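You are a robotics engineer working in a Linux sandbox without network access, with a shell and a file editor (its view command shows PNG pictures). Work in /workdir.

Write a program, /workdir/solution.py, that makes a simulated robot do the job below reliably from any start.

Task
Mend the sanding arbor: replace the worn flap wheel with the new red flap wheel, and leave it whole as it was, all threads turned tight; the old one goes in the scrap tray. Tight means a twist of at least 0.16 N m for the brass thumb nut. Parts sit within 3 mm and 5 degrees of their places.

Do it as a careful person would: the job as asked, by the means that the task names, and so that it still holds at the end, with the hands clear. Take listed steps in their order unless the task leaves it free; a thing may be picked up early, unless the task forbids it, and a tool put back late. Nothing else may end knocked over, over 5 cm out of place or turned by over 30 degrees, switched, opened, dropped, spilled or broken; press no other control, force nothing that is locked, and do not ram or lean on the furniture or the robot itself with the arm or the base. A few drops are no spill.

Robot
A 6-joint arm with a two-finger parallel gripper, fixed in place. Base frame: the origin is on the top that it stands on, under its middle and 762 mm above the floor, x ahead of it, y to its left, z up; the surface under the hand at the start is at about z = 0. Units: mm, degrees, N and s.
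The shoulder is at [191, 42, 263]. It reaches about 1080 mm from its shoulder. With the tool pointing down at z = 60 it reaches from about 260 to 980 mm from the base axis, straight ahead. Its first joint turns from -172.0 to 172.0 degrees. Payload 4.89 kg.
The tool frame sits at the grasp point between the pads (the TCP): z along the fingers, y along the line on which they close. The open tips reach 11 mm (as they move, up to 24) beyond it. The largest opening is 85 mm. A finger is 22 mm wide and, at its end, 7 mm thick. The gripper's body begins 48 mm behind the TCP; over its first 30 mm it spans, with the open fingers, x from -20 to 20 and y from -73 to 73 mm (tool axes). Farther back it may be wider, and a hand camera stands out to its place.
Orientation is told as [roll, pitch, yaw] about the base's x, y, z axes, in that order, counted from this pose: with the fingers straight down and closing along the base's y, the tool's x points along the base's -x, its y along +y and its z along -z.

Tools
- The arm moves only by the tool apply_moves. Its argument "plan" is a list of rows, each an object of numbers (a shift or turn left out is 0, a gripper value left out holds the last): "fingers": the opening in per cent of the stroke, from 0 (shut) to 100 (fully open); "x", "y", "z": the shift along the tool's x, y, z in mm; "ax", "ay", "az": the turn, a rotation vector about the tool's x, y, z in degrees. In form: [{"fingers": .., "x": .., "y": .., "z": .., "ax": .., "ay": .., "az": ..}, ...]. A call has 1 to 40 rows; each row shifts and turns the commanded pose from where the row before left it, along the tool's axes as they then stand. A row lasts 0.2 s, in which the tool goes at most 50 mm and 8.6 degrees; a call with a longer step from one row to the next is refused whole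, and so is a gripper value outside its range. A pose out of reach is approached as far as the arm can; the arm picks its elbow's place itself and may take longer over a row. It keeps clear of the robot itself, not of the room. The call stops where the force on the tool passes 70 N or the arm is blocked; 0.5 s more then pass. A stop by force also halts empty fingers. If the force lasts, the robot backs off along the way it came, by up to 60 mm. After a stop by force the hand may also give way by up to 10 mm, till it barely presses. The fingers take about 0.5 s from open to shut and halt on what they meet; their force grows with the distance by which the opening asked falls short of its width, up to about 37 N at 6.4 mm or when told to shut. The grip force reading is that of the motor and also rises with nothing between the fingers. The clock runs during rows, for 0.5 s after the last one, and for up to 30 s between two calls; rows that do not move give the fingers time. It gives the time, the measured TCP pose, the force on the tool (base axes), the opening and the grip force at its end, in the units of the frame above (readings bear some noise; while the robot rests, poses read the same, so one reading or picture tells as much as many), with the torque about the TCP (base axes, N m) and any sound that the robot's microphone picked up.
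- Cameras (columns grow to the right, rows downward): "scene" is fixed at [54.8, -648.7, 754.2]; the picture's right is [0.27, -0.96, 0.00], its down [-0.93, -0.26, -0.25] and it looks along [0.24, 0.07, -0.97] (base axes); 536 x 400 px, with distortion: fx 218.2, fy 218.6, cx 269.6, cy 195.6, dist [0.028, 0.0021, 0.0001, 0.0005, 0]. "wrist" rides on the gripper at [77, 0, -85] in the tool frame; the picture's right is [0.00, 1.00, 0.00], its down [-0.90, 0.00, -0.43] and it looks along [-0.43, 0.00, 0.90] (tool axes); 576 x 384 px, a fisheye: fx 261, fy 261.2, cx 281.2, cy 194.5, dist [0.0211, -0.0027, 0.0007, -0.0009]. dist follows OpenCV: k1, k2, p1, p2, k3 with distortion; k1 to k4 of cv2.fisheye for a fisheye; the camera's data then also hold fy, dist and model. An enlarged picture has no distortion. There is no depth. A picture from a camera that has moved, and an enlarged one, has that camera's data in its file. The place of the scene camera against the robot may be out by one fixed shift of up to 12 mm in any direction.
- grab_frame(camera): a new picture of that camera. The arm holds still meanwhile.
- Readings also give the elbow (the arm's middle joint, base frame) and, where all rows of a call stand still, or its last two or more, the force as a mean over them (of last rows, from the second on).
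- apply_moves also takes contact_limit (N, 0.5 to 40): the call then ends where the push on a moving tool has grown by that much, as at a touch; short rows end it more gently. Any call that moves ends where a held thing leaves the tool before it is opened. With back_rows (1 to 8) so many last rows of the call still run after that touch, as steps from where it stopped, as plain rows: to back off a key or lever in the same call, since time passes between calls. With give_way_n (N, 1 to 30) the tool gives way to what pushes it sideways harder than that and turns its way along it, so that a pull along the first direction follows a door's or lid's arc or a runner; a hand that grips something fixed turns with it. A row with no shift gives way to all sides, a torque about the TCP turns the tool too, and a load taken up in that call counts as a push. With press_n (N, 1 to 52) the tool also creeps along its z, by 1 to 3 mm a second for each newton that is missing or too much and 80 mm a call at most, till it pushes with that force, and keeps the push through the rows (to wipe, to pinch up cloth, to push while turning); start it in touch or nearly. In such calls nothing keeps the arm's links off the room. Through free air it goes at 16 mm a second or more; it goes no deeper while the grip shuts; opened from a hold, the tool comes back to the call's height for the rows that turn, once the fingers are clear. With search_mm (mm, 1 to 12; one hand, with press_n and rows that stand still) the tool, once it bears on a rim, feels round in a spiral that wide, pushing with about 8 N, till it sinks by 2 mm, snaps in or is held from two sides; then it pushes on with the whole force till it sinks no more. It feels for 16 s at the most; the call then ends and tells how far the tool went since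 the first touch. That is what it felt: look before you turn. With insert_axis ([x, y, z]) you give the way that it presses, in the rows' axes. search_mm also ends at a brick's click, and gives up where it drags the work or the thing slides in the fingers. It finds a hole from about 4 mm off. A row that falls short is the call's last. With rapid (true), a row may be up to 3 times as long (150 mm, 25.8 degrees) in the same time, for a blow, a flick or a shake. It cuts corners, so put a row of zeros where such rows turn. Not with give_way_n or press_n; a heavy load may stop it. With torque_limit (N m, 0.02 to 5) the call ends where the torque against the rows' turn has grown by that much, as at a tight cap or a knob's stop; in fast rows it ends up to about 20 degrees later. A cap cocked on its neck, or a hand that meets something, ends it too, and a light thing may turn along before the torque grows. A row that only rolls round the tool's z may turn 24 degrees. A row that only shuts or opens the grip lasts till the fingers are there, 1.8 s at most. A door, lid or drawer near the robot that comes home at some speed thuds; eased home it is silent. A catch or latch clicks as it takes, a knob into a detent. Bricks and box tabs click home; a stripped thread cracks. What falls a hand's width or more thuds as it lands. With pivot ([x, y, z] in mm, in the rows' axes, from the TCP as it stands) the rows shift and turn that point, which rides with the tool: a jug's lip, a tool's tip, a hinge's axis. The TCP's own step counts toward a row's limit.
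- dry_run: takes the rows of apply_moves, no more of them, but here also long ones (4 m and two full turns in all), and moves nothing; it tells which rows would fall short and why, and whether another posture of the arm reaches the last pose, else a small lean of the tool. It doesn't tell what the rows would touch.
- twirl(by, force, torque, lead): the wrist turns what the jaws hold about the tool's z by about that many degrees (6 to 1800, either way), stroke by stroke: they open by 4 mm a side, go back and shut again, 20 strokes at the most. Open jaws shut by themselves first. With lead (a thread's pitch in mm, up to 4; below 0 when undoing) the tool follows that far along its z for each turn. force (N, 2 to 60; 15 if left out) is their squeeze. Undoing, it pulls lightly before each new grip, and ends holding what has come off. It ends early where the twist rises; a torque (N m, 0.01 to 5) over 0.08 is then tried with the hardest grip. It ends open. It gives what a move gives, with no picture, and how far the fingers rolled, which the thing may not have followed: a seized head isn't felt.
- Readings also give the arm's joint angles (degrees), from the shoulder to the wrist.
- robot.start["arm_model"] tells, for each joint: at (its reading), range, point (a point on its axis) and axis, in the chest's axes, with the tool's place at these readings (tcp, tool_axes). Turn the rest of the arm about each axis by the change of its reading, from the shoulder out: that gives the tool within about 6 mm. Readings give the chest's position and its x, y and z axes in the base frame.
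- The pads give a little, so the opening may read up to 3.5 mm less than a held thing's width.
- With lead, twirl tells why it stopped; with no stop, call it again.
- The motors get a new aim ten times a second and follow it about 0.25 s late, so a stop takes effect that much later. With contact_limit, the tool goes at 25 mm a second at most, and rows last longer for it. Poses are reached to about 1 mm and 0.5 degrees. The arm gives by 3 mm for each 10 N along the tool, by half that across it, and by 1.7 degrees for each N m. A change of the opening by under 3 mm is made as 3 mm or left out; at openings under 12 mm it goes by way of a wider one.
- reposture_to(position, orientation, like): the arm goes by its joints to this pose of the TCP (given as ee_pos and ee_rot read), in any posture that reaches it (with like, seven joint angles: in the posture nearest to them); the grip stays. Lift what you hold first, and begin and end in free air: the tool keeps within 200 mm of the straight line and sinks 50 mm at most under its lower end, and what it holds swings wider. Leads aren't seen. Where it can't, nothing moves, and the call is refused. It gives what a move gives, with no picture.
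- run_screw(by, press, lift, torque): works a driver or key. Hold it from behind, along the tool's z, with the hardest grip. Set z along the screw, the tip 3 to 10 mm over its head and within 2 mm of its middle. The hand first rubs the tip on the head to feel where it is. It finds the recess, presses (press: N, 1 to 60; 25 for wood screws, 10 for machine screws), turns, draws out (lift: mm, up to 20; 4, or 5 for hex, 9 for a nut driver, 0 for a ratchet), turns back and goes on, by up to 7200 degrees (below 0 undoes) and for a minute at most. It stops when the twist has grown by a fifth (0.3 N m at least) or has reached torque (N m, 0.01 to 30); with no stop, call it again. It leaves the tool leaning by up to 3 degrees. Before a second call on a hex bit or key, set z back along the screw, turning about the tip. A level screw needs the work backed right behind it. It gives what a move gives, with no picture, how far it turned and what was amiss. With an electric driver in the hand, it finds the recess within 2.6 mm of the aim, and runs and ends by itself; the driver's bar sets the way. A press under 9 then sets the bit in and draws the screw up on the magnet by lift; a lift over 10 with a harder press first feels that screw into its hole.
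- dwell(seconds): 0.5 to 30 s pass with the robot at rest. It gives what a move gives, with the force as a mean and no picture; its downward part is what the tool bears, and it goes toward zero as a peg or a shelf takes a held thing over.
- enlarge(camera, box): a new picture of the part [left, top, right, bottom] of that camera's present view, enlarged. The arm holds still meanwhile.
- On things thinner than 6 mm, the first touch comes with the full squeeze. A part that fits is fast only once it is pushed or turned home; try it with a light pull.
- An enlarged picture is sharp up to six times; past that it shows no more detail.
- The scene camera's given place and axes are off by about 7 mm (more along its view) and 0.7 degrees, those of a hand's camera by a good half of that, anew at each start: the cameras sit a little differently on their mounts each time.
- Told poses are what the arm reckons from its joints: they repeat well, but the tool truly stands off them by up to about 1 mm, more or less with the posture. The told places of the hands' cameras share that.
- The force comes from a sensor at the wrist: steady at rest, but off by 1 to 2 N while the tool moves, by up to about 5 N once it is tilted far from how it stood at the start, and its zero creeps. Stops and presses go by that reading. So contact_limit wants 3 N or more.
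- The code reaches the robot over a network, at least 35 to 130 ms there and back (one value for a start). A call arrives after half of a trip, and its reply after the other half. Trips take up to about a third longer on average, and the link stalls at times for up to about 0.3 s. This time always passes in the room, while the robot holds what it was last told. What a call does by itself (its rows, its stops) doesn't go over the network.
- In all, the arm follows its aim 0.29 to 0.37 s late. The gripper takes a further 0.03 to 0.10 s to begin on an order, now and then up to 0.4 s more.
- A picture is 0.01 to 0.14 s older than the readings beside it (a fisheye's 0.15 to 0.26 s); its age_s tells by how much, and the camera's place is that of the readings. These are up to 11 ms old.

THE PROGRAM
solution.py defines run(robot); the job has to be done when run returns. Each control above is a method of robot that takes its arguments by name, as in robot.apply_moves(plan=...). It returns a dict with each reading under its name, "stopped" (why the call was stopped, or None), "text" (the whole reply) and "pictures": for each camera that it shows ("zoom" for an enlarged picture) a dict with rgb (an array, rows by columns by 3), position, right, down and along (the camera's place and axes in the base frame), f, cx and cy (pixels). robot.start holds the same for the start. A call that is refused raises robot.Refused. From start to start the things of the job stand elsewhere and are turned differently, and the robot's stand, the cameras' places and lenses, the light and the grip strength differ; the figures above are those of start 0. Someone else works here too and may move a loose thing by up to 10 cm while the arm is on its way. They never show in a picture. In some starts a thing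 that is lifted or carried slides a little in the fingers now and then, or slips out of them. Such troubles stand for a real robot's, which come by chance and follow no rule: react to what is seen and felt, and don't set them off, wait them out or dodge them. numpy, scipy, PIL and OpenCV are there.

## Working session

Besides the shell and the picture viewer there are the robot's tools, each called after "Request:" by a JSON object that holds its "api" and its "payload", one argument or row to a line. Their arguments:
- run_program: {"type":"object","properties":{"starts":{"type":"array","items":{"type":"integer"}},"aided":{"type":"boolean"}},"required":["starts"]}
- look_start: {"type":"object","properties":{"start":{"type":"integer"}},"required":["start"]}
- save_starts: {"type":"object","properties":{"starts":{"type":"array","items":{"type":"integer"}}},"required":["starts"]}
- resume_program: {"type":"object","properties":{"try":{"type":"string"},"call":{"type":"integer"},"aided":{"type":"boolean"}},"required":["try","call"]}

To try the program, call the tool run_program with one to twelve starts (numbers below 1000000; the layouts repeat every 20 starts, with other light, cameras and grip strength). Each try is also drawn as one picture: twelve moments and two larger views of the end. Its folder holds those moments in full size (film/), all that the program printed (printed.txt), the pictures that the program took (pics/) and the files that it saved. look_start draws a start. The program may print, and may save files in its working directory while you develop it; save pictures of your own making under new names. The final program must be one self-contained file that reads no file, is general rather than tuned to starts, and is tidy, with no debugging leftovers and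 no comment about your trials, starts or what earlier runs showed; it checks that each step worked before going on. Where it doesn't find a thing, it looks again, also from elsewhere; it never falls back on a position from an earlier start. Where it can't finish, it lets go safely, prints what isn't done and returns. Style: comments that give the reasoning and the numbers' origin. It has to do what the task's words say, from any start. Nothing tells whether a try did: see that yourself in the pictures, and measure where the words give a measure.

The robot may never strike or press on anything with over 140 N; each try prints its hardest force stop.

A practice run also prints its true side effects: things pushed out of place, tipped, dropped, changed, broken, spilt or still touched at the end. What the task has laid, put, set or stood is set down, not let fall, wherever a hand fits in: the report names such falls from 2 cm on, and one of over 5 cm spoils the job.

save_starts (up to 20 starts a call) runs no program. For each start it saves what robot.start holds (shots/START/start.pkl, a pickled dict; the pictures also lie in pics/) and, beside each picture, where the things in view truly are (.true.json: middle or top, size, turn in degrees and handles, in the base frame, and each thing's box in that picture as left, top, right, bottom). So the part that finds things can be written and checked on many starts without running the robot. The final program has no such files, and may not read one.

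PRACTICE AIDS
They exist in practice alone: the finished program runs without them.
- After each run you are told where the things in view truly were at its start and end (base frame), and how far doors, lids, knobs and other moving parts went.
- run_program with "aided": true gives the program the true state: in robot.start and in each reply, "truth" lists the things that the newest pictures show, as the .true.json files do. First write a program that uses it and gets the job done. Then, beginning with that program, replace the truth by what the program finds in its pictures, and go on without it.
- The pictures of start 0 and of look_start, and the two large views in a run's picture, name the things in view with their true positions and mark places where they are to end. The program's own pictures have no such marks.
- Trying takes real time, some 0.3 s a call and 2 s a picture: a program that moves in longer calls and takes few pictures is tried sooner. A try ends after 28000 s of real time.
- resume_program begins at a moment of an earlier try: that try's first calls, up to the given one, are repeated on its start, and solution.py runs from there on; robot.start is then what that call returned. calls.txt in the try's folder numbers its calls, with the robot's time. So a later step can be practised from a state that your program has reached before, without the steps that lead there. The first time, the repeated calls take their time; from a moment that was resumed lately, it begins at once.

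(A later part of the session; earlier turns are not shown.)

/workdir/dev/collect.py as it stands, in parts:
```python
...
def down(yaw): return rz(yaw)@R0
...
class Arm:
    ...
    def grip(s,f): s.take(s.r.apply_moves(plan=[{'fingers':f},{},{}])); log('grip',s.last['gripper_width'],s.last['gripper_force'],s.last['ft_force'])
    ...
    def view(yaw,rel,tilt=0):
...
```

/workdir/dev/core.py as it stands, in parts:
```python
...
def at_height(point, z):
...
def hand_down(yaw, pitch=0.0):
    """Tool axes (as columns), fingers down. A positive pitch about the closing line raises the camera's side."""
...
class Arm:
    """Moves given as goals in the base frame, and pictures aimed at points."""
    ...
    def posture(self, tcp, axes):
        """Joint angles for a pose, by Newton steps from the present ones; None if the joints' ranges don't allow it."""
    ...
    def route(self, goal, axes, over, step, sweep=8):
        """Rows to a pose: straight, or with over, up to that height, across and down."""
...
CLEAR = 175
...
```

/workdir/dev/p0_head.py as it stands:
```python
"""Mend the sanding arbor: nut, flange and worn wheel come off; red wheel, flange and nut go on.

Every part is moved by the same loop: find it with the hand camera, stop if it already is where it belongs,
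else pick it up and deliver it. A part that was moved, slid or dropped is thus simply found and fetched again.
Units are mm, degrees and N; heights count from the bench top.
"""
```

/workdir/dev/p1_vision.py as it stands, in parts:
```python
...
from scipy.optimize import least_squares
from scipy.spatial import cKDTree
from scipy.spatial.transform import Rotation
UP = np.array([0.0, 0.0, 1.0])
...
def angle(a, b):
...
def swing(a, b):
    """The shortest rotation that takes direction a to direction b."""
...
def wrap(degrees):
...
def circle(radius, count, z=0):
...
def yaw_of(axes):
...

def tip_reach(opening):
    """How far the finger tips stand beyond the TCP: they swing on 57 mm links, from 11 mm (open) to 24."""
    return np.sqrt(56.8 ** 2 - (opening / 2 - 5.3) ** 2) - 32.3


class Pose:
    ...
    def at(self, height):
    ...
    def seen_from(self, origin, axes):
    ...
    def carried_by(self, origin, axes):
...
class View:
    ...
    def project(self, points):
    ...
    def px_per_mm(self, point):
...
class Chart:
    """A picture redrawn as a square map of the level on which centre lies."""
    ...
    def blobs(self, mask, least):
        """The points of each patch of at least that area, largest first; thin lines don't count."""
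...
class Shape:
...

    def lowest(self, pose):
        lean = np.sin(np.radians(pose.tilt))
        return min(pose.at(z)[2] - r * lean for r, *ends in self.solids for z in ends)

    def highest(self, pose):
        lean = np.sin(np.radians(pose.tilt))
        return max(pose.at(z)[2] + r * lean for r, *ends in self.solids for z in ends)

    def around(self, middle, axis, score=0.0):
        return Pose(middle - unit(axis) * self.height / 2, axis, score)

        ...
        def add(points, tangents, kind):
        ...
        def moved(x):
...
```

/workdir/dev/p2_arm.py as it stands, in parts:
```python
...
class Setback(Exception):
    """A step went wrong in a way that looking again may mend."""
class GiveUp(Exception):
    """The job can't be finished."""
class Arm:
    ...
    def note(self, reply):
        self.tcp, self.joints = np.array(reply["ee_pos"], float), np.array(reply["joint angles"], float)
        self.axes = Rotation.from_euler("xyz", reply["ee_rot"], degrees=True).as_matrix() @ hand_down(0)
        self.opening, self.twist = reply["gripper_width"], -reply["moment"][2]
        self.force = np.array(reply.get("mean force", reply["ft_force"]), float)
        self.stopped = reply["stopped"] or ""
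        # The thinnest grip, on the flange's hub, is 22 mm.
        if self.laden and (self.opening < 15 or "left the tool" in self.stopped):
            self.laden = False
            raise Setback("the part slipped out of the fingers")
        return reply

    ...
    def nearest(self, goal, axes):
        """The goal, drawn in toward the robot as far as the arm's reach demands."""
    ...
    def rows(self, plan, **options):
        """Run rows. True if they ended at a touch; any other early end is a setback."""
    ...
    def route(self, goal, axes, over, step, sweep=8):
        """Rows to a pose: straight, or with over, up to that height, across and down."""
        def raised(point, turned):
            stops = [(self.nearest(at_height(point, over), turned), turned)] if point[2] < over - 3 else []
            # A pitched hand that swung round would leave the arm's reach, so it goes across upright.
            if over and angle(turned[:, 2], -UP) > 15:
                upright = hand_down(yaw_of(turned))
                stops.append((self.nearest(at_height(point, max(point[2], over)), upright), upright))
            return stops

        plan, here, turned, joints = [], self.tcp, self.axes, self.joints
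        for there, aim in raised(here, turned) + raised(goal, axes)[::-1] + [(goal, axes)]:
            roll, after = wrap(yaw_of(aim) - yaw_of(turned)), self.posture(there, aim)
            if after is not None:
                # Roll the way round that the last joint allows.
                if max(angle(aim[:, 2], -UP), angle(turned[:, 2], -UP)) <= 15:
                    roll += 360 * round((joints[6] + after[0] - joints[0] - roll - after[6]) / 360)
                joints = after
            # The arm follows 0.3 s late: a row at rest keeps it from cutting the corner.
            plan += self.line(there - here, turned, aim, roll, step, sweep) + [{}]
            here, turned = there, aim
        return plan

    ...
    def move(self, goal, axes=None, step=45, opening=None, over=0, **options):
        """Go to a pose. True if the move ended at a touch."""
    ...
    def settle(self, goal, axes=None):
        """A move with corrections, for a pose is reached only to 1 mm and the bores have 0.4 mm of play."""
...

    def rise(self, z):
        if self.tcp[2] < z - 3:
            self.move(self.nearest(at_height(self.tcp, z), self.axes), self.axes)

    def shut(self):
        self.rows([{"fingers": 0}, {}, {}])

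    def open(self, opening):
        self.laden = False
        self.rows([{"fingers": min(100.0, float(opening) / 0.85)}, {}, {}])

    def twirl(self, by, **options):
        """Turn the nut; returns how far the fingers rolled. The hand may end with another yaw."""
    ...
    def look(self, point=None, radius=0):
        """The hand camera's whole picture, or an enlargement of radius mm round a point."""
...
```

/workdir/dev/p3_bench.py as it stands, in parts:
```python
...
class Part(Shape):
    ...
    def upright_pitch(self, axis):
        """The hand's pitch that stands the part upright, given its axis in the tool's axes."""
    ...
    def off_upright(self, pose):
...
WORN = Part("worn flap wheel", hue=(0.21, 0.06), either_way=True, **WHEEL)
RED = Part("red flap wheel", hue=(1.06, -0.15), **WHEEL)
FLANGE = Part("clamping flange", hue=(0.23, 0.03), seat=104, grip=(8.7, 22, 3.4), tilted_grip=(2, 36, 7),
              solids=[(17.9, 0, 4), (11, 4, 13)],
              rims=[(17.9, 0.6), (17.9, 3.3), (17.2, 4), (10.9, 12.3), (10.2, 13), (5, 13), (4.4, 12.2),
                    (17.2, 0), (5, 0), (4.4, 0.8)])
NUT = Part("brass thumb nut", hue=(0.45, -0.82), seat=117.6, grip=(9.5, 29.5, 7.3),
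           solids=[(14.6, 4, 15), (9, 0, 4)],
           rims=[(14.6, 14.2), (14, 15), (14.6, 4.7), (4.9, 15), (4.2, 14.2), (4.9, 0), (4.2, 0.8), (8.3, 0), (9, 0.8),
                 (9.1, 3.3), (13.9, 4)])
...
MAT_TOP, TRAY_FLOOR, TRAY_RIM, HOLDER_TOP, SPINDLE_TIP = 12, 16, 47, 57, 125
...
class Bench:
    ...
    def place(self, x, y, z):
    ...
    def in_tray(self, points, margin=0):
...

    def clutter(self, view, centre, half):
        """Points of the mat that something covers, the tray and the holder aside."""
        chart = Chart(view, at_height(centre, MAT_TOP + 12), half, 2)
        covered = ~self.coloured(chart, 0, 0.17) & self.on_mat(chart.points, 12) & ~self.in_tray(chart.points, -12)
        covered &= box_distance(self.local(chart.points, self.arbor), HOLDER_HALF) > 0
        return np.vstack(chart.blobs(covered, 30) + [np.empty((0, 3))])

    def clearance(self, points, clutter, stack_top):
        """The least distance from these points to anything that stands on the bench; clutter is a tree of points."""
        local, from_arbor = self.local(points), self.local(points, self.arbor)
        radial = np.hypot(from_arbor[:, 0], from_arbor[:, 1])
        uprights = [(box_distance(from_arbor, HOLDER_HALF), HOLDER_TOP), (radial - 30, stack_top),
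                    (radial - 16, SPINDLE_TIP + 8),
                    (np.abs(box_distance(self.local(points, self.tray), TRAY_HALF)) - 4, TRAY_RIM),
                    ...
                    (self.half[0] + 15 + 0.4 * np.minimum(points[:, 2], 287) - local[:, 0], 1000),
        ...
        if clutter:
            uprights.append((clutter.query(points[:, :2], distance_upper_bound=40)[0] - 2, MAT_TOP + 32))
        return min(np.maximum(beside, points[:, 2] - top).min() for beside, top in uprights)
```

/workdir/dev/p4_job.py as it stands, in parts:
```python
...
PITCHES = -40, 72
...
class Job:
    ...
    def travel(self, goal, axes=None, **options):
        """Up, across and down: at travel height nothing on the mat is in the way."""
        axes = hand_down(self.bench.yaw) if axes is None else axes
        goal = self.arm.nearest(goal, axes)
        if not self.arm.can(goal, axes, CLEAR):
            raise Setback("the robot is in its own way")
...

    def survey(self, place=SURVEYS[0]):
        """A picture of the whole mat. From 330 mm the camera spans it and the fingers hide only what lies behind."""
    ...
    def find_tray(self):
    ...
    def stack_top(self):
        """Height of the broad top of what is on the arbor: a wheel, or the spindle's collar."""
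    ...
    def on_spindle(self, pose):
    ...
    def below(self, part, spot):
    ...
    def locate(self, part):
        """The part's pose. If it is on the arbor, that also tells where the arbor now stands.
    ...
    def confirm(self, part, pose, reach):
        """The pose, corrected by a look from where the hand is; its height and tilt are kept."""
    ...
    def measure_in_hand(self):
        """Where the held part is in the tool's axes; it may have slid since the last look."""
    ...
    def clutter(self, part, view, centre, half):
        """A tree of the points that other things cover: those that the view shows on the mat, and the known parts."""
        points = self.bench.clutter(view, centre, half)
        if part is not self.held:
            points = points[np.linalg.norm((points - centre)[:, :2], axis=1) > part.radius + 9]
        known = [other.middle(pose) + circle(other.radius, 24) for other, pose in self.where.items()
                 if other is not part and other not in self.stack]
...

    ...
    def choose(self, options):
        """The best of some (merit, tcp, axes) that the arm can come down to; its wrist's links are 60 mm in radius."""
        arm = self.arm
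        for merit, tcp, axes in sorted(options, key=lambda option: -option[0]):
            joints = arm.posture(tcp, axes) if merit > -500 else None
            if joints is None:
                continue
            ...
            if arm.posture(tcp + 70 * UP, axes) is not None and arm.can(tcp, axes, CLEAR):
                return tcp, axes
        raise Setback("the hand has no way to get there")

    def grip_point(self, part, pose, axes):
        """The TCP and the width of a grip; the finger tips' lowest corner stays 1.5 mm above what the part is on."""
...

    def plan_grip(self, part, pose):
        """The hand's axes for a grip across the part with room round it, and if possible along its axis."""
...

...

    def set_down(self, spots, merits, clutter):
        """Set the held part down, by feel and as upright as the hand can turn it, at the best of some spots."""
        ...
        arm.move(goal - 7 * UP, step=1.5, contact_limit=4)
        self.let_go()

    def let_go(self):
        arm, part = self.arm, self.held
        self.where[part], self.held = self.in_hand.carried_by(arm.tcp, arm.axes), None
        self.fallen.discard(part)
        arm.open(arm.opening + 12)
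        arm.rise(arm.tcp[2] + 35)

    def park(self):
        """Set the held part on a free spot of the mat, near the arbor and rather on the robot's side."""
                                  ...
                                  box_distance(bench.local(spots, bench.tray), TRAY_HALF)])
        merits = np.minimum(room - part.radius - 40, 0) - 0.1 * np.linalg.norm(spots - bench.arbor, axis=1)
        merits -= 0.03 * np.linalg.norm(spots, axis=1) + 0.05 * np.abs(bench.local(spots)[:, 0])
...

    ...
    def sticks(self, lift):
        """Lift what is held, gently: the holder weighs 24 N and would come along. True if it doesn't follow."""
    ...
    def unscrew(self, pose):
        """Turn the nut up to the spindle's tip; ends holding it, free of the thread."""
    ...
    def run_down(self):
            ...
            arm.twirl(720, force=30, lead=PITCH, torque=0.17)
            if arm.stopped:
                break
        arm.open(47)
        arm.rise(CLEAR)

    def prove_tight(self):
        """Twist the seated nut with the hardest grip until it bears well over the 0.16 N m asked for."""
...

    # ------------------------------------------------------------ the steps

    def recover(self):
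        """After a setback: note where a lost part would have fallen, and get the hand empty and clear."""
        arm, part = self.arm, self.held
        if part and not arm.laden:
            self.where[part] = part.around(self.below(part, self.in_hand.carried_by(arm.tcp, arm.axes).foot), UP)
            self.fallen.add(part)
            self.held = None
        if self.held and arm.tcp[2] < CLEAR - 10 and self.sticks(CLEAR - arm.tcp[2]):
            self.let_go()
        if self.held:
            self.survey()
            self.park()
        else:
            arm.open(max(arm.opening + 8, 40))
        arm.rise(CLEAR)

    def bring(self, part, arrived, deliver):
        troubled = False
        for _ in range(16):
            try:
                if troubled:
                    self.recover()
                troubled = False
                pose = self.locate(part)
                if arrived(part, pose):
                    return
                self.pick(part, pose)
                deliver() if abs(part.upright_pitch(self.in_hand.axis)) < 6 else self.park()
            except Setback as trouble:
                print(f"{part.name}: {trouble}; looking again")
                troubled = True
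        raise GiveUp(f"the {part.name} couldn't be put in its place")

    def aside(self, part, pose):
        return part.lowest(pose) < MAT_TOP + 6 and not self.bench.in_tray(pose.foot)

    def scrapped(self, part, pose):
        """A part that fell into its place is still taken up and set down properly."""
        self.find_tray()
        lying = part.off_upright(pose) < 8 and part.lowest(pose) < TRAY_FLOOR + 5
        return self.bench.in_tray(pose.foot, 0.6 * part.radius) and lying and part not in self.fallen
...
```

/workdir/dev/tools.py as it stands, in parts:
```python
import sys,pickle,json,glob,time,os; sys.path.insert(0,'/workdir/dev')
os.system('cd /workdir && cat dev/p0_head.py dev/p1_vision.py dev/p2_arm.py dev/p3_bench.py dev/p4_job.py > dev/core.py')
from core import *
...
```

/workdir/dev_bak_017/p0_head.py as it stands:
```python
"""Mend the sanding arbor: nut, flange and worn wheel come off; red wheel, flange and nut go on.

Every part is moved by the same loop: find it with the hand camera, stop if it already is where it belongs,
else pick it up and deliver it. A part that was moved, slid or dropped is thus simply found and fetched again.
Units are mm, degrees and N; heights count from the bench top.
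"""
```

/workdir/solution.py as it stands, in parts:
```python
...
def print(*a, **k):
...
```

```bash
cd /workdir; grep -B14 -A12 "closed to 62.9" runs/023_start23/log.txt | grep -v close_look | cut -c1-185; echo; grep -B10 -A14 "doesn't sit" runs/023_start64/log.txt | grep -v close_look| cut -c1-185; echo; grep -B6 -A3 "no way" runs/023_start1/log.txt | grep -v close_look| cut -c1-185
cat > dev/h_t1.py <<'E'

def _resume(robot):
    arm = Arm(robot)
    print(arm.tcp, arm.joints)
    def dry(goal, axes, over):
        plan = [row for row in arm.route(goal, axes, over, 150, 25) if row]
        for r in plan: print({k: round(v) for k, v in r.items()})
        print(robot.dry_run(plan=plan)['text'][:500])
    dry(np.array([250., -620, 330]), hand_down(0), CLEAR)
    dry(at_height(arm.tcp, CLEAR), arm.axes, 0)
run = _resume
E
cat dev/core.py dev/h_t1.py > solution.py; sed -n 250,260p runs/023_start109/calls.txt | cut -c1-100
```

```text
PRINT red flap wheel: the part slipped out of the fingers; looking again
324 648.6 apply open<recover [241.5 -430.4 91.2] [-0.4 59.9 -60.6] F [-0.9 -1.6 0.5] Mz -0.16 w 40.0     
325 650.1 apply recover<bring [241.9 -430.6 174.8] [-0.4 60.1 -60.6] F [-1.2 -1.4 1.7] Mz -0.13 w 40.0     
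    FIT inspect<locate red flap wheel [328, 331] mid [247.3 -447.8 26.5] axis [0.0 0.0] t0.0 score 0.55 TRUE [247 -448 27] y100 t0 0.4s
333 659.0 apply plan_grip<pick [306.9 -447.6 189.7] [-0.2 0.0 0.0] F [0.2 0.2 -0.2] Mz 0.0 w 84.8     
337 661.0 apply reach_for<pick [247.6 -448.0 179.6] [0.1 0.2 -0.5] F [-0.1 -0.2 -0.7] Mz -0.01 w 76.0     
338 665.7 apply reach_for<pick [247.1 -447.9 87.3] [0.1 0.2 -0.5] F [0.5 0.1 -0.2] Mz 0.01 w 76.0 contact_limit=8    
    FIT confirm<reach_for red flap wheel [339] mid [247.1 -447.6 27.1] axis [-0.0 0.0] t0.0 score 0.58 TRUE [247 -448 27] y100 t0 0.2s
340 667.3 apply reach_for<pick [247.0 -447.8 87.3] [-0.2 -0.2 -0.5] F [0.3 0.2 -0.3] Mz 0.01 w 76.0     
341 670.2 apply reach_for<pick [247.8 -447.4 41.9] [-0.1 -0.2 0.0] F [0.0 -0.3 -0.1] Mz 0.01 w 76.0 contact_limit=6    
    FIT confirm<reach_for red flap wheel [342] mid [246.9 -447.6 27.3] axis [-0.1 0.0] t0.1 score 0.55 TRUE [247 -448 27] y100 t0 0.2s
343 676.5 apply shut<pick [247.7 -450.9 44.2] [-0.3 0.1 0.0] F [0.3 -7.8 2.6] Mz 0.01 w 62.9     
PRINT red flap wheel: the fingers closed to 62.9 mm, not on the red flap wheel; looking again
344 678.4 apply open<recover [247.7 -451.0 44.3] [-0.1 0.1 0.0] F [0.3 0.2 0.0] Mz 0.0 w 70.8     
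345 680.0 apply recover<bring [247.1 -447.4 172.4] [-0.1 0.1 0.1] F [-0.1 0.4 -0.2] Mz -0.01 w 70.8     
    FIT inspect<locate red flap wheel [348, 351] mid [248.0 -447.6 27.0] axis [0.0 -0.0] t0.0 score 0.56 TRUE [248 -448 27] y102 t0 0.4s
353 686.1 apply plan_grip<pick [308.0 -447.9 189.5] [-0.3 0.1 0.0] F [-0.1 0.1 -0.3] Mz 0.02 w 84.8     
357 688.5 apply reach_for<pick [247.8 -447.7 180.1] [0.1 -0.2 -30.3] F [0.3 -0.6 -0.5] Mz 0.01 w 76.0     
358 693.3 apply reach_for<pick [247.9 -447.7 87.5] [0.1 0.3 -30.8] F [0.0 -0.3 0.2] Mz 0.01 w 76.0 contact_limit=8    
    FIT confirm<reach_for red flap wheel [359] mid [248.1 -447.4 27.1] axis [0.1 0.1] t0.1 score 0.59 TRUE [248 -448 27] y102 t0 0.2s
360 694.9 apply reach_for<pick [247.8 -447.6 87.5] [0.1 -0.2 -30.3] F [0.2 -0.4 0.1] Mz 0.01 w 76.0     
361 697.7 apply reach_for<pick [248.3 -447.0 41.0] [0.1 -0.2 -30.3] F [-0.1 -0.5 0.2] Mz 0.0 w 76.0 contact_limit=6    
    FIT confirm<reach_for red flap wheel [362] mid [248.0 -447.5 27.3] axis [0.0 0.2] t0.2 score 0.58 TRUE [248 -448 27] y102 t0 0.2s

255 545.2 apply plan_grip<pick [154.0 -706.7 189.8] [-0.1 -0.1 -0.4] F [-0.0 0.5 -0.3] Mz -0.01 w 85.2     
259 552.2 apply reach_for<pick [97.1 -706.5 179.5] [0.1 -12.0 159.2] F [0.1 0.5 -0.0] Mz 0.05 w 76.5     
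260 556.8 apply reach_for<pick [96.9 -706.6 93.6] [0.1 -12.0 159.2] F [-0.2 0.3 0.3] Mz 0.04 w 76.5 contact_limit=8    
    FIT confirm<reach_for red flap wheel [261] mid [93.4 -705.4 24.3] axis [23.0 -0.4] t156.3 score 0.54 TRUE [94 -706 26] y129 t156 0.2s
262 558.5 apply reach_for<pick [95.8 -706.2 93.7] [0.1 -12.0 159.2] F [-0.1 0.3 0.3] Mz 0.04 w 76.5     
263 561.8 apply reach_for<pick [96.5 -706.2 38.5] [-0.2 -12.0 159.6] F [-0.1 0.3 0.3] Mz 0.05 w 76.5 contact_limit=6    
    FIT confirm<reach_for red flap wheel [264] mid [92.6 -704.4 24.5] axis [22.7 -0.6] t156.6 score 0.44 TRUE [94 -706 26] y129 t156 0.2s
265 563.7 apply shut<pick [96.6 -706.5 39.3] [-0.2 -12.0 159.6] F [-0.3 0.7 2.2] Mz 0.03 w 59.7     
266 565.0 apply pick<bring [96.4 -706.0 53.4] [-0.2 -12.0 159.6] F [-0.2 0.5 -0.9] Mz 0.03 w 59.7     
    FIT measure_in_hand<pick red flap wheel [267] mid [90.9 -704.1 38.7] axis [19.4 -9.0] t158.1 score 0.23 TRUE [94 -704 40] y129 t156 0.2s
PRINT red flap wheel: the red flap wheel doesn't sit in the fingers as it should; looking again
268 569.0 apply sticks<recover [96.7 -706.7 130.2] [-0.1 -12.0 159.6] F [-0.1 0.3 -0.1] Mz 0.03 w 0.0 contact_limit=10   stopped in row 16: the held thing left the tool 
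PRINT red flap wheel: the part slipped out of the fingers; looking again
269 570.7 apply open<recover [96.7 -706.7 130.2] [-0.1 -12.0 159.6] F [-0.1 0.3 -0.6] Mz 0.03 w 39.9     
270 572.1 apply recover<bring [96.3 -706.3 175.1] [-0.1 -12.0 159.6] F [-0.2 1.1 -0.1] Mz 0.04 w 39.9     
    FIT inspect<locate red flap wheel [273, 276] mid [91.8 -728.8 24.7] axis [20.8 -0.3] t158.7 score 0.57 TRUE [91 -729 25] y124 t158 4.3s
278 587.4 apply plan_grip<pick [151.7 -729.5 190.3] [-0.1 0.2 -0.3] F [-0.0 0.2 -0.5] Mz 0.01 w 84.9     
282 594.0 apply reach_for<pick [94.5 -728.9 179.5] [0.0 -11.5 179.2] F [-0.3 0.2 0.3] Mz 0.03 w 75.9     
283 598.7 apply reach_for<pick [94.3 -729.1 91.0] [0.1 -11.9 179.5] F [-0.6 -0.1 0.7] Mz 0.03 w 75.9 contact_limit=8    
    FIT confirm<reach_for red flap wheel [284] mid [90.7 -728.8 23.3] axis [20.7 -0.5] t158.8 score 0.54 TRUE [91 -729 25] y124 t158 0.2s
285 600.4 apply reach_for<pick [93.6 -728.9 91.0] [-0.1 -12.4 179.6] F [-0.5 -0.1 0.4] Mz 0.03 w 75.9     
286 603.7 apply reach_for<pick [94.0 -729.0 37.4] [0.1 -11.9 179.0] F [-0.7 -0.0 0.4] Mz 0.03 w 75.9 contact_limit=6    
    FIT confirm<reach_for red flap wheel [287] mid [89.6 -728.7 23.5] axis [20.5 -0.7] t159.0 score 0.44 TRUE [91 -729 25] y124 t158 0.2s

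261 565.5 apply reach_for<pick [94.1 -644.5 87.0] [0.1 -39.9 0.1] F [-0.4 0.4 0.4] Mz -0.06 w 76.0     
262 568.6 apply reach_for<pick [94.2 -644.0 38.7] [0.2 -40.0 -0.4] F [-0.6 0.5 0.7] Mz -0.06 w 76.0 contact_limit=6    
    FIT confirm<reach_for red flap wheel [263] mid [102.4 -644.8 27.1] axis [0.0 0.1] t179.9 score 0.44 TRUE [104 -644 27] y163 t180 0.2s
264 570.4 apply shut<pick [94.0 -644.2 39.0] [0.1 -40.0 -0.3] F [-0.4 1.1 2.6] Mz -0.03 w 58.1     
265 571.7 apply pick<bring [94.0 -644.5 52.9] [0.1 -40.0 -0.3] F [-0.4 0.6 -0.3] Mz -0.08 w 58.1     
    FIT measure_in_hand<pick red flap wheel [266] mid [103.0 -644.7 40.9] axis [-0.7 0.0] t179.3 score 0.42 TRUE [104 -644 41] y163 t180 0.2s
PRINT red flap wheel: the hand has no way to get there; looking again
416 598.2 apply sticks<recover [93.3 -644.5 172.5] [0.1 -40.0 -0.3] F [-0.6 0.6 -0.3] Mz -0.11 w 58.1 contact_limit=10    
418 601.8 apply survey<recover [198.2 -625.4 329.8] [-0.2 -0.1 -0.1] F [-0.2 0.4 0.2] Mz -0.01 w 58.1     
424 610.3 apply set_down<park [314.2 -408.9 91.7] [0.1 68.1 -149.8] F [-1.2 -0.4 -0.9] Mz -0.16 w 58.1     
250 567.2 s dry_run
251 567.3 s dry_run
252 576.0 s apply_moves
253 578.6 s apply_moves
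254 581.0 s apply_moves
255 582.8 s apply_moves
256 584.3 s apply_moves
257 585.5 s apply_moves
258 585.6 s dry_run
259 585.7 s dry_run
260 585.7 s dry_run
```

Request:
{"api": "resume_program", "payload": {
  "try": "023_start109",
  "call": 257
}}

```text
start 109: the program crashed; ended at 586 s after 0 calls; force stops 0; side effects: none; picture: runs/024_start109/film.png
truly, at the start (base frame, mm): red flap wheel middle [320.0, -504.0, 27.0], turned 106.0 degrees; clamping flange middle [245.0, -620.0, 111.0], turned -90.0 degrees; brass thumb nut middle [245.0, -620.0, 125.0], turned -90.0 degrees; worn flap wheel middle [245.0, -620.0, 89.0], turned -90.0 degrees; scrap tray top [245.0, -825.0, 16.0], turned -90.0 degrees
truly, at the end (base frame, mm): red flap wheel middle [320.0, -504.0, 27.0], turned 106.0 degrees; clamping flange middle [366.0, -652.0, 19.0], turned 115.0 degrees; brass thumb nut middle [159.0, -704.0, 20.0], turned -50.0 degrees; worn flap wheel middle [318.0, -361.0, 27.0], turned 112.0 degrees; scrap tray top [245.0, -825.0, 16.0], turned -90.0 degrees; blue flap wheel middle [200.0, -430.0, 27.0], turned -90.0 degrees; drill bit middle [400.0, -169.0, 65.0], turned -90.0 degrees; extraction switch middle [525.0, -302.0, 46.0], turned to 0.0 degrees (shut 0.0, open 90.0); bit stand middle [400.0, -130.0, 20.0], turned -90.0 degrees; drill bit middle [400.0, -117.0, 65.0], turned -90.0 degrees; drill power switch middle [525.0, -218.0, 46.0], turned to 0.0 degrees (shut 0.0, open 90.0); flap wheel board middle [300.0, -620.0, 15.0], turned -90.0 degrees; arbor holder middle [245.0, -619.0, 69.0], turned -90.0 degrees; drill bit middle [400.0, -91.0, 65.0], turned -90.0 degrees; flap wheel leaflet middle [544.0, -595.0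, 143.0], turned -90.0 degrees
truly, parts that move: drill power switch turns from 0 (shut) to 90 (open) degrees: 0 at the start, 0 to 0 on the way, 0 at the end; extraction switch turns from 0 (shut) to 90 (open) degrees: 0 at the start, 0 to 0 on the way, 0 at the end; top bench drawer slides from 0 (shut) to 400 (open) mm: 0 at the start, 0 to 0 on the way, 0 at the end
Traceback (most recent call last):
  File "solution.py", line 1420, in _resume
    arm = Arm(robot)
  File "solution.py", line 502, in __init__
    self.lens = robot.start["pictures"]["wrist"]
                ~~~~~~~~~~~~~~~~~~~~~~~^^^^^^^^^
KeyError: 'wrist'
```

```bash
cd /workdir; cat > dev/h_t1.py <<'E'

def _resume(robot):
    robot.start["pictures"] = robot.grab_frame(camera="wrist")["pictures"]
    arm = Arm(robot)
    print(arm.tcp, arm.joints)
    def dry(goal, axes, over):
        try:
            plan = [row for row in arm.route(goal, axes, over, 150, 25) if row]
        except Setback as e:
            return print('route', e)
        print(len(plan), [[round(v) for v in r.values()] for r in plan])
        print(robot.dry_run(plan=plan)['text'][:400])
    dry(np.array([250., -620, 330]), hand_down(0), CLEAR)
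    dry(at_height(arm.tcp, CLEAR), arm.axes, 0)
    print(arm.posture(arm.tcp, arm.axes), arm.posture(at_height(arm.tcp, CLEAR), arm.axes), arm.posture(at_height(arm.tcp, CLEAR), hand_down(180)), np.array(arm.model['range']).tolist())
run = _resume
E
cat dev/core.py dev/h_t1.py > solution.py
```

```text
(no output)
```

Request:
{"api": "resume_program", "payload": {
  "try": "023_start109",
  "call": 257
}}

```text
start 109: the program ran to its end; ended at 586 s after 3 calls; force stops 0; side effects: none; picture: runs/025_start109/film.png
truly, at the start (base frame, mm): red flap wheel middle [320.0, -504.0, 27.0], turned 106.0 degrees; clamping flange middle [245.0, -620.0, 111.0], turned -90.0 degrees; brass thumb nut middle [245.0, -620.0, 125.0], turned -90.0 degrees; worn flap wheel middle [245.0, -620.0, 89.0], turned -90.0 degrees; scrap tray top [245.0, -825.0, 16.0], turned -90.0 degrees
truly, at the end (base frame, mm): red flap wheel middle [320.0, -504.0, 27.0], turned 106.0 degrees; clamping flange middle [366.0, -652.0, 19.0], turned 115.0 degrees; brass thumb nut middle [159.0, -704.0, 20.0], turned -50.0 degrees; worn flap wheel middle [318.0, -361.0, 27.0], turned 112.0 degrees; scrap tray top [245.0, -825.0, 16.0], turned -90.0 degrees; blue flap wheel middle [200.0, -430.0, 27.0], turned -90.0 degrees; drill bit middle [400.0, -169.0, 65.0], turned -90.0 degrees; extraction switch middle [525.0, -302.0, 46.0], turned to 0.0 degrees (shut 0.0, open 90.0); bit stand middle [400.0, -130.0, 20.0], turned -90.0 degrees; drill bit middle [400.0, -117.0, 65.0], turned -90.0 degrees; drill power switch middle [525.0, -218.0, 46.0], turned to 0.0 degrees (shut 0.0, open 90.0); flap wheel board middle [300.0, -620.0, 15.0], turned -90.0 degrees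; arbor holder middle [245.0, -619.0, 69.0], turned -90.0 degrees; drill bit middle [400.0, -91.0, 65.0], turned -90.0 degrees; flap wheel leaflet middle [544.0, -595.0, 143.0], turned -90.0 degrees
truly, parts that move: extraction switch turns from 0 (shut) to 90 (open) degrees: 0 at the start, 0 to 0 on the way, 0 at the end; drill power switch turns from 0 (shut) to 90 (open) degrees: 0 at the start, 0 to 0 on the way, 0 at the end
[ 306.4 -360.    73.6] [-106.4   31.3    0.   145.3  150.5   32.7   59.8]
12 [[89, 0, -49, 0, 0, 0], [0, 0, 0, 0, -20, 0], [0, 0, 0, 0, -20, 0], [0, 0, 0, 0, -20, 0], [-7, 33, -19, 0, 0, -23], [-19, 28, -19, 0, 0, -23], [-28, 18, -19, 0, 0, -23], [-33, 6, -19, 0, 0, -23], [-33, -7, -19, 0, 0, -23], [-27, -19, -19, 0, 0, -23], [-18, -28, -19, 0, 0, -23], [-6, -33, -19, 0, 0, -23]]
would fall short: row 1 (row 1: the arm would meet the robot's body; short by 30.0 mm and 0.0 degrees; another posture of the arm reaches the last pose)
1 [[89, 0, -49, 0, 0, 0]]
would fall short: row 1 (row 1: the arm would meet the robot's body; short by 30.0 mm and 0.0 degrees; no clear posture reaches the last pose from here; it does with the tool turned by [7.0, 0.0, 13.0] degrees about the base axes)
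[-106.4   31.3    0.   145.3  150.5   32.7   59.8] [-1.06335523e+02  8.20615570e+00  2.21319963e-15  1.43975335e+02
  1.26080095e+02  3.26697646e+01  5.98653699e+01] [-7.34959495e+01  4.05307004e+00 -1.09634754e-14  1.29472767e+02
  1.33515824e+02  9.00127444e+01  1.06532428e+02] [[-170.0, 170.0], [-95.0, 112.0], [0.0, 0.0], [2.0, 164.0], [-66.0, 273.0], [-170.0, 170.0], [-175.0, 175.0]]
```

```bash
cd /workdir; mkdir -p dev_bak_022 && cp dev/p*.py dev_bak_022/; python - <<'E'
def sub(path, pairs):
    s=open(path).read()
    for a,b in pairs:
        assert s.count(a)==1,(path,a,s.count(a))
        s=s.replace(a,b)
    open(path,'w').write(s)

sub('dev/p1_vision.py',[
("from scipy.spatial import cKDTree","from scipy.spatial import cKDTree") ,
] [:0] + [
("""    def around(self, middle, axis, score=0.0):""",
'''    def corners(self, pose):
        """Points on the rims of the solids."""
        points = np.vstack([circle(r, 24, z) for r, *ends in self.solids for z in ends])
        return pose.foot + points @ swing(UP, pose.axis).T

    def around(self, middle, axis, score=0.0):'''),
("""    def lowest(self, pose):
        lean = np.sin(np.radians(pose.tilt))
        return min(pose.at(z)[2] - r * lean for r, *ends in self.solids for z in ends)

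    def highest(self, pose):
        lean = np.sin(np.radians(pose.tilt))
        return max(pose.at(z)[2] + r * lean for r, *ends in self.solids for z in ends)
""","""    def lowest(self, pose):
        lean = np.sin(np.radians(pose.tilt))
        return min(pose.at(z)[2] - r * lean for r, *ends in self.solids for z in ends)

    def highest(self, pose):
        return self.corners(pose)[:, 2].max()
"""),
])

sub('dev/p2_arm.py',[
('''        """Rows to a pose: straight, or with over, up to that height, across and down."""
        def raised(point, turned):
            stops = [(self.nearest(at_height(point, over), turned), turned)] if point[2] < over - 3 else []
            # A pitched hand that swung round would leave the arm's reach, so it goes across upright.
            if over and angle(turned[:, 2], -UP) > 15:
                upright = hand_down(yaw_of(turned))
                stops.append((self.nearest(at_height(point, max(point[2], over)), upright), upright))
            return stops

        plan, here, turned, joints = [], self.tcp, self.axes, self.joints
        for there, aim in raised(here, turned) + raised(goal, axes)[::-1] + [(goal, axes)]:
''','''        """Rows to a pose: straight, or with over, across to that height above it and then down."""
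        # A pitched hand that swung round would leave the arm's reach, so it goes across upright.
        turns = [hand_down(yaw_of(axes))] * pitched(axes) + [axes]
        stops = [(self.nearest(at_height(goal, over), aim), aim) for aim in turns if goal[2] < over - 3]
        plan, here, turned, joints = [], self.tcp, self.axes, self.joints
        for there, aim in stops + [(goal, axes)]:
'''),
("if max(angle(aim[:, 2], -UP), angle(turned[:, 2], -UP)) <= 15:","if not pitched(aim) and not pitched(turned):"),
('''    def rise(self, z):
        if self.tcp[2] < z - 3:
            self.move(self.nearest(at_height(self.tcp, z), self.axes), self.axes)
''','''    def rise(self, z):
        """Straight up, as far as the robot's own body allows."""
        if self.tcp[2] < z - 3:
            self.rows(self.route(self.nearest(at_height(self.tcp, z), self.axes), self.axes, 0, 45) + [{}])

    def withdraw(self, z):
        """Rise to a height and end upright there."""
        self.rise(z)
        if pitched(self.axes) or self.tcp[2] < z - 8:
            axes = hand_down(yaw_of(self.axes))
            self.move(self.nearest(at_height(self.tcp, max(self.tcp[2], z)), axes), axes)
'''),
])
sub('dev/p1_vision.py',[
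("def tip_reach(opening):","""def pitched(axes):
    return bool(angle(axes[:, 2], -UP) > 15)


def tip_reach(opening):"""),
])
sub('dev/p3_bench.py',[
('''    def clutter(self, view, centre, half):
        """Points of the mat that something covers, the tray and the holder aside."""
        chart = Chart(view, at_height(centre, MAT_TOP + 12), half, 2)
''','''    def clutter(self, view, centre, half, own=None):
        """Points of the mat that something covers, aside from the tray, the holder and the hull of the points own."""
        chart = Chart(view, at_height(centre, MAT_TOP + 12), half, 2)
'''),
('''        return np.vstack(chart.blobs(covered, 30)''','''        if own is not None:
            sides = ConvexHull(view.project(own)).equations
            beyond = (view.project(chart.points) @ sides[:, :2].T + sides[:, 2]).max(-1)
            covered &= beyond > 5 * view.px_per_mm(centre)
        return np.vstack(chart.blobs(covered, 30)'''),
("clutter.query(points[:, :2], distance_upper_bound=40)[0] - 2","clutter.query(points[:, :2])[0] - 2"),
])
sub('dev/p0_head.py',[]) 
s=open('dev/p1_vision.py').read(); open('dev/p1_vision.py','w').write(s.replace("from scipy.spatial import cKDTree","from scipy.spatial import ConvexHull, cKDTree"))

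sub('dev/p4_job.py',[
("""        goal = self.arm.nearest(goal, axes)
        if not""","""        self.arm.withdraw(CLEAR)
        goal = self.arm.nearest(goal, axes)
        if not"""),
('''        points = self.bench.clutter(view, centre, half)
        if part is not self.held:
            points = points[np.linalg.norm((points - centre)[:, :2], axis=1) > part.radius + 9]
''','''        points = self.bench.clutter(view, centre, half, None if part is self.held else part.corners(self.where[part]))
'''),
('''        arm = self.arm
        for merit, tcp, axes in sorted(options, key=lambda option: -option[0]):
''','''        arm = self.arm
        arm.withdraw(CLEAR)
        for merit, tcp, axes, *rest in sorted(options, key=lambda option: -option[0]):
'''),
("""                return tcp, axes
        raise Setback("the hand has no way""","""                return tcp, axes, *rest
        raise Setback("the hand has no way"""),
("The best of some (merit, tcp, axes) that the arm can come down to; its wrist's links are 60 mm in radius.",
 "The best of some (merit, tcp, axes, ...) that the arm can come down to; its wrist is 60 mm in radius."),
])
s=open('dev/p4_job.py').read()
a=s.index("    def plan_grip("); b=s.index("    def set_down(")
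s=s[:a]+'''    def look_round(self, part, pose):
        """The clutter round a part, seen from right above it."""
        bench, middle = self.bench, part.middle(pose)
        x, y, _ = bench.local(middle)
        with contextlib.suppress(Setback):
            self.travel(bench.place(min(x + 60, bench.half[0] - 60), y, CLEAR + 15), opening=85)
        return self.clutter(part, self.arm.look(), middle, 110)

    def plan_grip(self, part, pose, clutter):
        """A grip across the part, and if possible along its axis: the hand's axes, its opening and its room."""
        bench, options = self.bench, []
        heading = np.degrees(np.arctan2(pose.axis[1], pose.axis[0])) if abs(pose.axis[2]) < 0.98 else bench.yaw
        for yaw, pitch in itertools.product(heading + np.arange(0, 360, 10), range(PITCHES[0], 41, 4)):
            axes = hand_down(yaw, pitch)
            skew, lean = abs(90 - angle(axes[:, 1], pose.axis)), part.upright_pitch(pose.axis @ axes)
            if skew > 25:
                continue
            tcp, width = self.grip_point(part, pose, axes)
            tried = sum(abs(wrap(2 * (yaw - other))) < 50 for other in self.blocked_yaws)
            cost = 0.02 * abs(wrap(yaw - bench.yaw)) + 0.7 * skew + 0.05 * abs(pitch) + 15 * tried
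            # Best is a grip that can go straight to the arbor; next, one that the hand can set upright.
            cost += 0.3 * min(abs(lean), 15) + 0.3 * abs(lean - np.clip(lean, *PITCHES))
            # The fingers need room all the way as they shut, or they would take the tray's wall along.
            rooms = [self.room(tcp, axes, width + slack, clutter) for slack in (0, 9, 18)]
            for slack, room in ((9, min(rooms[:2])), (18, min(rooms))):
                options.append((room + 10 * min(room, 0) + 0.7 * slack - cost, tcp, axes, width + slack, room))
        return self.choose(options)[1:]

    def nudge(self, part, pose, clutter):
        """Draw a part out of a tight spot by 20 mm, with the shut fingers bearing lightly on its top."""
        arm, middle = self.arm, part.middle(pose)
        way = max(circle(20, 16), key=lambda way: self.bench.clearance(middle + [way], clutter, self.stack_top()))
        options = []
        for yaw, share in itertools.product(self.bench.yaw + np.arange(-90, 91, 15), (0, 0.2, 0.4)):
            tcp = at_height(middle + share * way, part.highest(pose) + tip_reach(0))
            options.append((self.room(tcp, hand_down(yaw), 0, clutter) - 8 * share, tcp, hand_down(yaw)))
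        tcp, axes = self.choose(options)
        self.travel(at_height(tcp, CLEAR), axes, opening=0)
        arm.move(tcp + 6 * UP, step=10, contact_limit=5)
        if arm.move(tcp - 12 * UP, step=1.5, contact_limit=3):
            arm.move(arm.tcp + way, step=2.5, press_n=4)
        self.blocked_yaws = []

    def reach_for(self, part, pose, axes, opening):
        """Bring the open fingers round the part, looking just above it and again down there, in case it is moved."""
        arm = self.arm
        tcp, _ = self.grip_point(part, pose, axes)
        self.travel(at_height(tcp, CLEAR - 4), axes, opening=opening)
        hover = part.highest(pose) + 45
        if hover < CLEAR - 8 and arm.move(at_height(tcp, hover), contact_limit=8):
            self.blocked_yaws.append(yaw_of(axes))
            raise Setback(f"something is in the way above the {part.name}")
        pose = self.confirm(part, pose, 12)
        tcp, _ = self.grip_point(part, pose, axes)
        arm.settle(at_height(tcp, arm.tcp[2]))
        if arm.move(tcp, step=10, contact_limit=6) and arm.tcp[2] > tcp[2] + 2:
            self.blocked_yaws.append(yaw_of(axes))
            raise Setback(f"the fingers met something on the way down to the {part.name}")
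        return self.confirm(part, pose, 4)

    def pick(self, part, pose):
        arm, mounted = self.arm, self.on_spindle(pose)
        axes, opening = hand_down(self.bench.yaw), part.grip[1] + 18
        if not mounted or pose.tilt > 90:
            clutter = self.look_round(part, pose)
            axes, opening, room = self.plan_grip(part, pose, clutter)
            if not mounted and (room < -1 or len(self.blocked_yaws) > 1):
                self.nudge(part, pose, clutter)
                raise Setback(f"the {part.name} lay in a tight spot")
        pose = self.reach_for(part, pose, axes, opening)
        if mounted and part is NUT and pose.tilt < 90:
            pose = self.unscrew(pose)
        else:
            arm.shut()
        # The pads give by up to 3.5 mm; 2 mm too much would be something else between them.
        if not -4 < arm.opening - self.grip_point(part, pose, axes)[1] < 2:
            self.blocked_yaws.append(yaw_of(axes))
            raise Setback(f"the fingers closed to {arm.opening} mm, not on the {part.name} alone")
        # The pads centre the part and square it.
        local = pose.seen_from(arm.tcp, arm.axes)
        self.held, arm.laden, self.blocked_yaws = part, True, []
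        self.in_hand = part.around(part.middle(local) * [1, 0, 1], local.axis * [1, 0, 1])
        self.stack = [other for other in self.stack if other is not part]
        if mounted and part.lowest(pose) < SPINDLE_TIP + 3:
            if self.sticks(SPINDLE_TIP + 6 - part.lowest(pose)):
                raise Setback(f"the {part.name} sticks on the spindle")
        elif not mounted:
            arm.rise(arm.tcp[2] + 15)
            self.measure_in_hand()

'''+s[b:]
s=s.replace("""        merits = np.minimum(room - part.radius - 40, 0) - 0.1""","""        # A part that the hand can't stand upright may roll, and its next grip is a slanting one.
        wanted = 40 if PITCHES[0] < part.upright_pitch(self.in_hand.axis) < 60 else 75
        merits = np.minimum(room - part.radius - wanted, 0) - 0.1""")
a=s.index("    def prove_tight("); b=s.index("    # ------------------------------------------------------------ the steps")
s=s[:a]+'''    def is_tight(self):
        """Twist the seated nut with the hardest grip, 3 degrees at a time, till it bears well over 0.16 N m."""
        arm = self.arm
        self.reach_for(NUT, self.where[NUT], hand_down(self.bench.yaw), NUT.grip[1] + 18)
        zero, borne = arm.moment, [0, 0]
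        arm.shut()
        while len(borne) < 14 and min(borne[-2:]) < 0.2:
            arm.rows([{"az": 1}] * 3 + [{}] * 2)
            borne.append(arm.moment - zero)
        return np.mean(borne[-2:]) > 0.18

'''+s[b:]
s=s.replace("""            if arm.stopped:
                break
        arm.open(47)
        arm.rise(CLEAR)
""","""            if arm.stopped:
                break
        self.release()
""")
s=s.replace('''    def let_go(self):
        arm, part = self.arm, self.held
        self.where[part], self.held = self.in_hand.carried_by(arm.tcp, arm.axes), None
        self.fallen.discard(part)
        arm.open(arm.opening + 12)
        arm.rise(arm.tcp[2] + 35)
''','''    def release(self):
        """Open by 6 mm a side and get clear."""
        arm, part = self.arm, self.held
        if part:
            self.where[part], self.held = self.in_hand.carried_by(arm.tcp, arm.axes), None
            self.fallen.discard(part)
        arm.open(arm.opening + 12)
        arm.withdraw(CLEAR)
''').replace("self.let_go()","self.release()")
a=s.index("    def recover(")
s=s[:a]+'''    def recover(self):
        """After a setback: note where a lost part would have fallen, and get the hand empty and clear."""
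        arm, part = self.arm, self.held
        if part and not arm.laden:
            self.where[part] = part.around(self.below(part, self.in_hand.carried_by(arm.tcp, arm.axes).foot), UP)
            self.fallen.add(part)
            self.held = None
        # A part that doesn't follow the hand is held by the arbor, so it can be let go.
        if not self.held or (arm.tcp[2] < CLEAR - 10 and self.sticks(CLEAR - arm.tcp[2])):
            return self.release()
        self.survey()
        self.park()

    def persist(self, attempt, tries, failure):
        """Repeat an attempt until it says that all is done, with a recovery after each setback."""
        troubled = False
        for _ in range(tries):
            try:
                if troubled:
                    self.recover()
                troubled = False
                if attempt():
                    return
            except (Setback, self.robot.Refused) as trouble:
                print(f"{trouble}; looking again")
                troubled = True
        raise GiveUp(failure)

    def bring(self, part, arrived, deliver):
        """Fetch a part until it is seen in its place. One that sits askew in the hand is first set down upright."""
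        def attempt():
            pose = self.locate(part)
            if arrived(part, pose):
                return True
            self.pick(part, pose)
            if abs(part.upright_pitch(self.in_hand.axis)) < 6:
                deliver()
            else:
                self.park()
            return False

        self.persist(attempt, 24, f"the {part.name} couldn't be put in its place")

    def aside(self, part, pose):
        return part.lowest(pose) < MAT_TOP + 6 and not self.bench.in_tray(pose.foot)

    def scrapped(self, part, pose):
        """A part that fell into its place is still taken up and set down properly."""
        self.find_tray()
        lying = part.off_upright(pose) < 8 and part.lowest(pose) < TRAY_FLOOR + 5
        return self.bench.in_tray(pose.foot, 0.6 * part.radius) and lying and part not in self.fallen

    def seated(self, part, pose):
        if self.on_spindle(pose) and pose.tilt < 4 and abs(pose.foot[2] - part.seat) < 2 and part not in self.fallen:
            self.stack += [part] * (part not in self.stack)
            return True
        return False

    def tighten(self):
        def attempt():
            self.bring(NUT, self.seated, self.mount)
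            if self.is_tight():
                self.release()
                return True
            self.run_down()
            return False

        self.persist(attempt, 5, "the nut doesn't get tight")

    def check(self):
        """A last look at both ends of the job; the hand then stays high above them."""
        self.bring(WORN, self.scrapped, self.scrap)
        if not self.seated(NUT, self.locate(NUT)):
            self.tighten()

    def steps(self):
        return [("find the mat and the tray", self.find_bench),
                ("find the arbor", self.find_arbor),
                ("take off the nut", lambda: self.bring(NUT, self.aside, self.park)),
                ("take off the flange", lambda: self.bring(FLANGE, self.aside, self.park)),
                ("put the worn wheel in the tray", lambda: self.bring(WORN, self.scrapped, self.scrap)),
                ("put on the red wheel", lambda: self.bring(RED, self.seated, self.mount)),
                ("put on the flange", lambda: self.bring(FLANGE, self.seated, self.mount)),
                ("put on the nut", lambda: self.bring(NUT, self.seated, self.mount)),
                ("tighten the nut", self.tighten),
                ("check the whole", self.check)]


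def run(robot):
    job = Job(robot)
    steps = job.steps()
    try:
        while steps:
            steps[0][1]()
            steps.pop(0)
        print("The arbor has the red wheel, its nut is tight, and the worn wheel lies in the tray.")
    except (GiveUp, Setback, robot.Refused) as trouble:
        print(f"Stopped: {trouble}. Not done: {', '.join(name for name, _ in steps)}.")
        for _ in range(3):
            with contextlib.suppress(Setback, robot.Refused):
                return job.recover()
'''
open('dev/p4_job.py','w').write(s)
sub('dev/p2_arm.py',[('self.opening, self.twist = reply["gripper_width"], -reply["moment"][2]','self.opening, self.moment = reply["gripper_width"], reply["moment"][2]'),
('''        self.force = np.array(reply.get("mean force", reply["ft_force"]), float)
''','')])
E
grep -n "twist\|arm.force\|self.force" dev/p*.py; grep "prove_tight" runs/022_start17/log.txt | cut -c1-150
```

```text
246 641.4 apply reach_for<prove_tight [144.5 -668.5 180.5] [0.0 0.2 0.0] F [-0.5 -0.0 0.7] Mz 0.01 w 48.1     
248 643.0 apply reach_for<prove_tight [144.5 -668.6 180.5] [0.0 0.2 0.0] F [0.0 -0.8 0.7] Mz 0.01 w 48.1     
249 645.6 apply reach_for<prove_tight [144.3 -668.8 143.8] [0.0 0.2 0.0] F [0.2 0.0 1.2] Mz 0.03 w 48.1 contact_limit=6    
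251 647.4 apply shut<prove_tight [144.3 -668.9 144.1] [0.0 0.1 0.0] F [0.3 -0.1 2.1] Mz 0.03 w 29.6     
252 649.1 apply prove_tight<tighten [144.3 -668.9 144.1] [0.0 0.1 -2.6] F [0.1 -0.1 1.0] Mz 0.26 w 29.6     
253 650.8 apply prove_tight<tighten [144.3 -668.9 144.1] [0.0 0.1 -5.2] F [-0.5 -0.6 1.1] Mz 0.32 w 29.6     
254 652.4 apply open<prove_tight [144.3 -668.9 144.0] [0.0 0.1 -6.2] F [-0.3 -0.5 1.0] Mz 0.03 w 47.7     
255 653.7 apply prove_tight<tighten [144.1 -668.4 175.1] [0.0 0.1 -6.2] F [0.0 -0.1 1.5] Mz -0.01 w 47.7     
```

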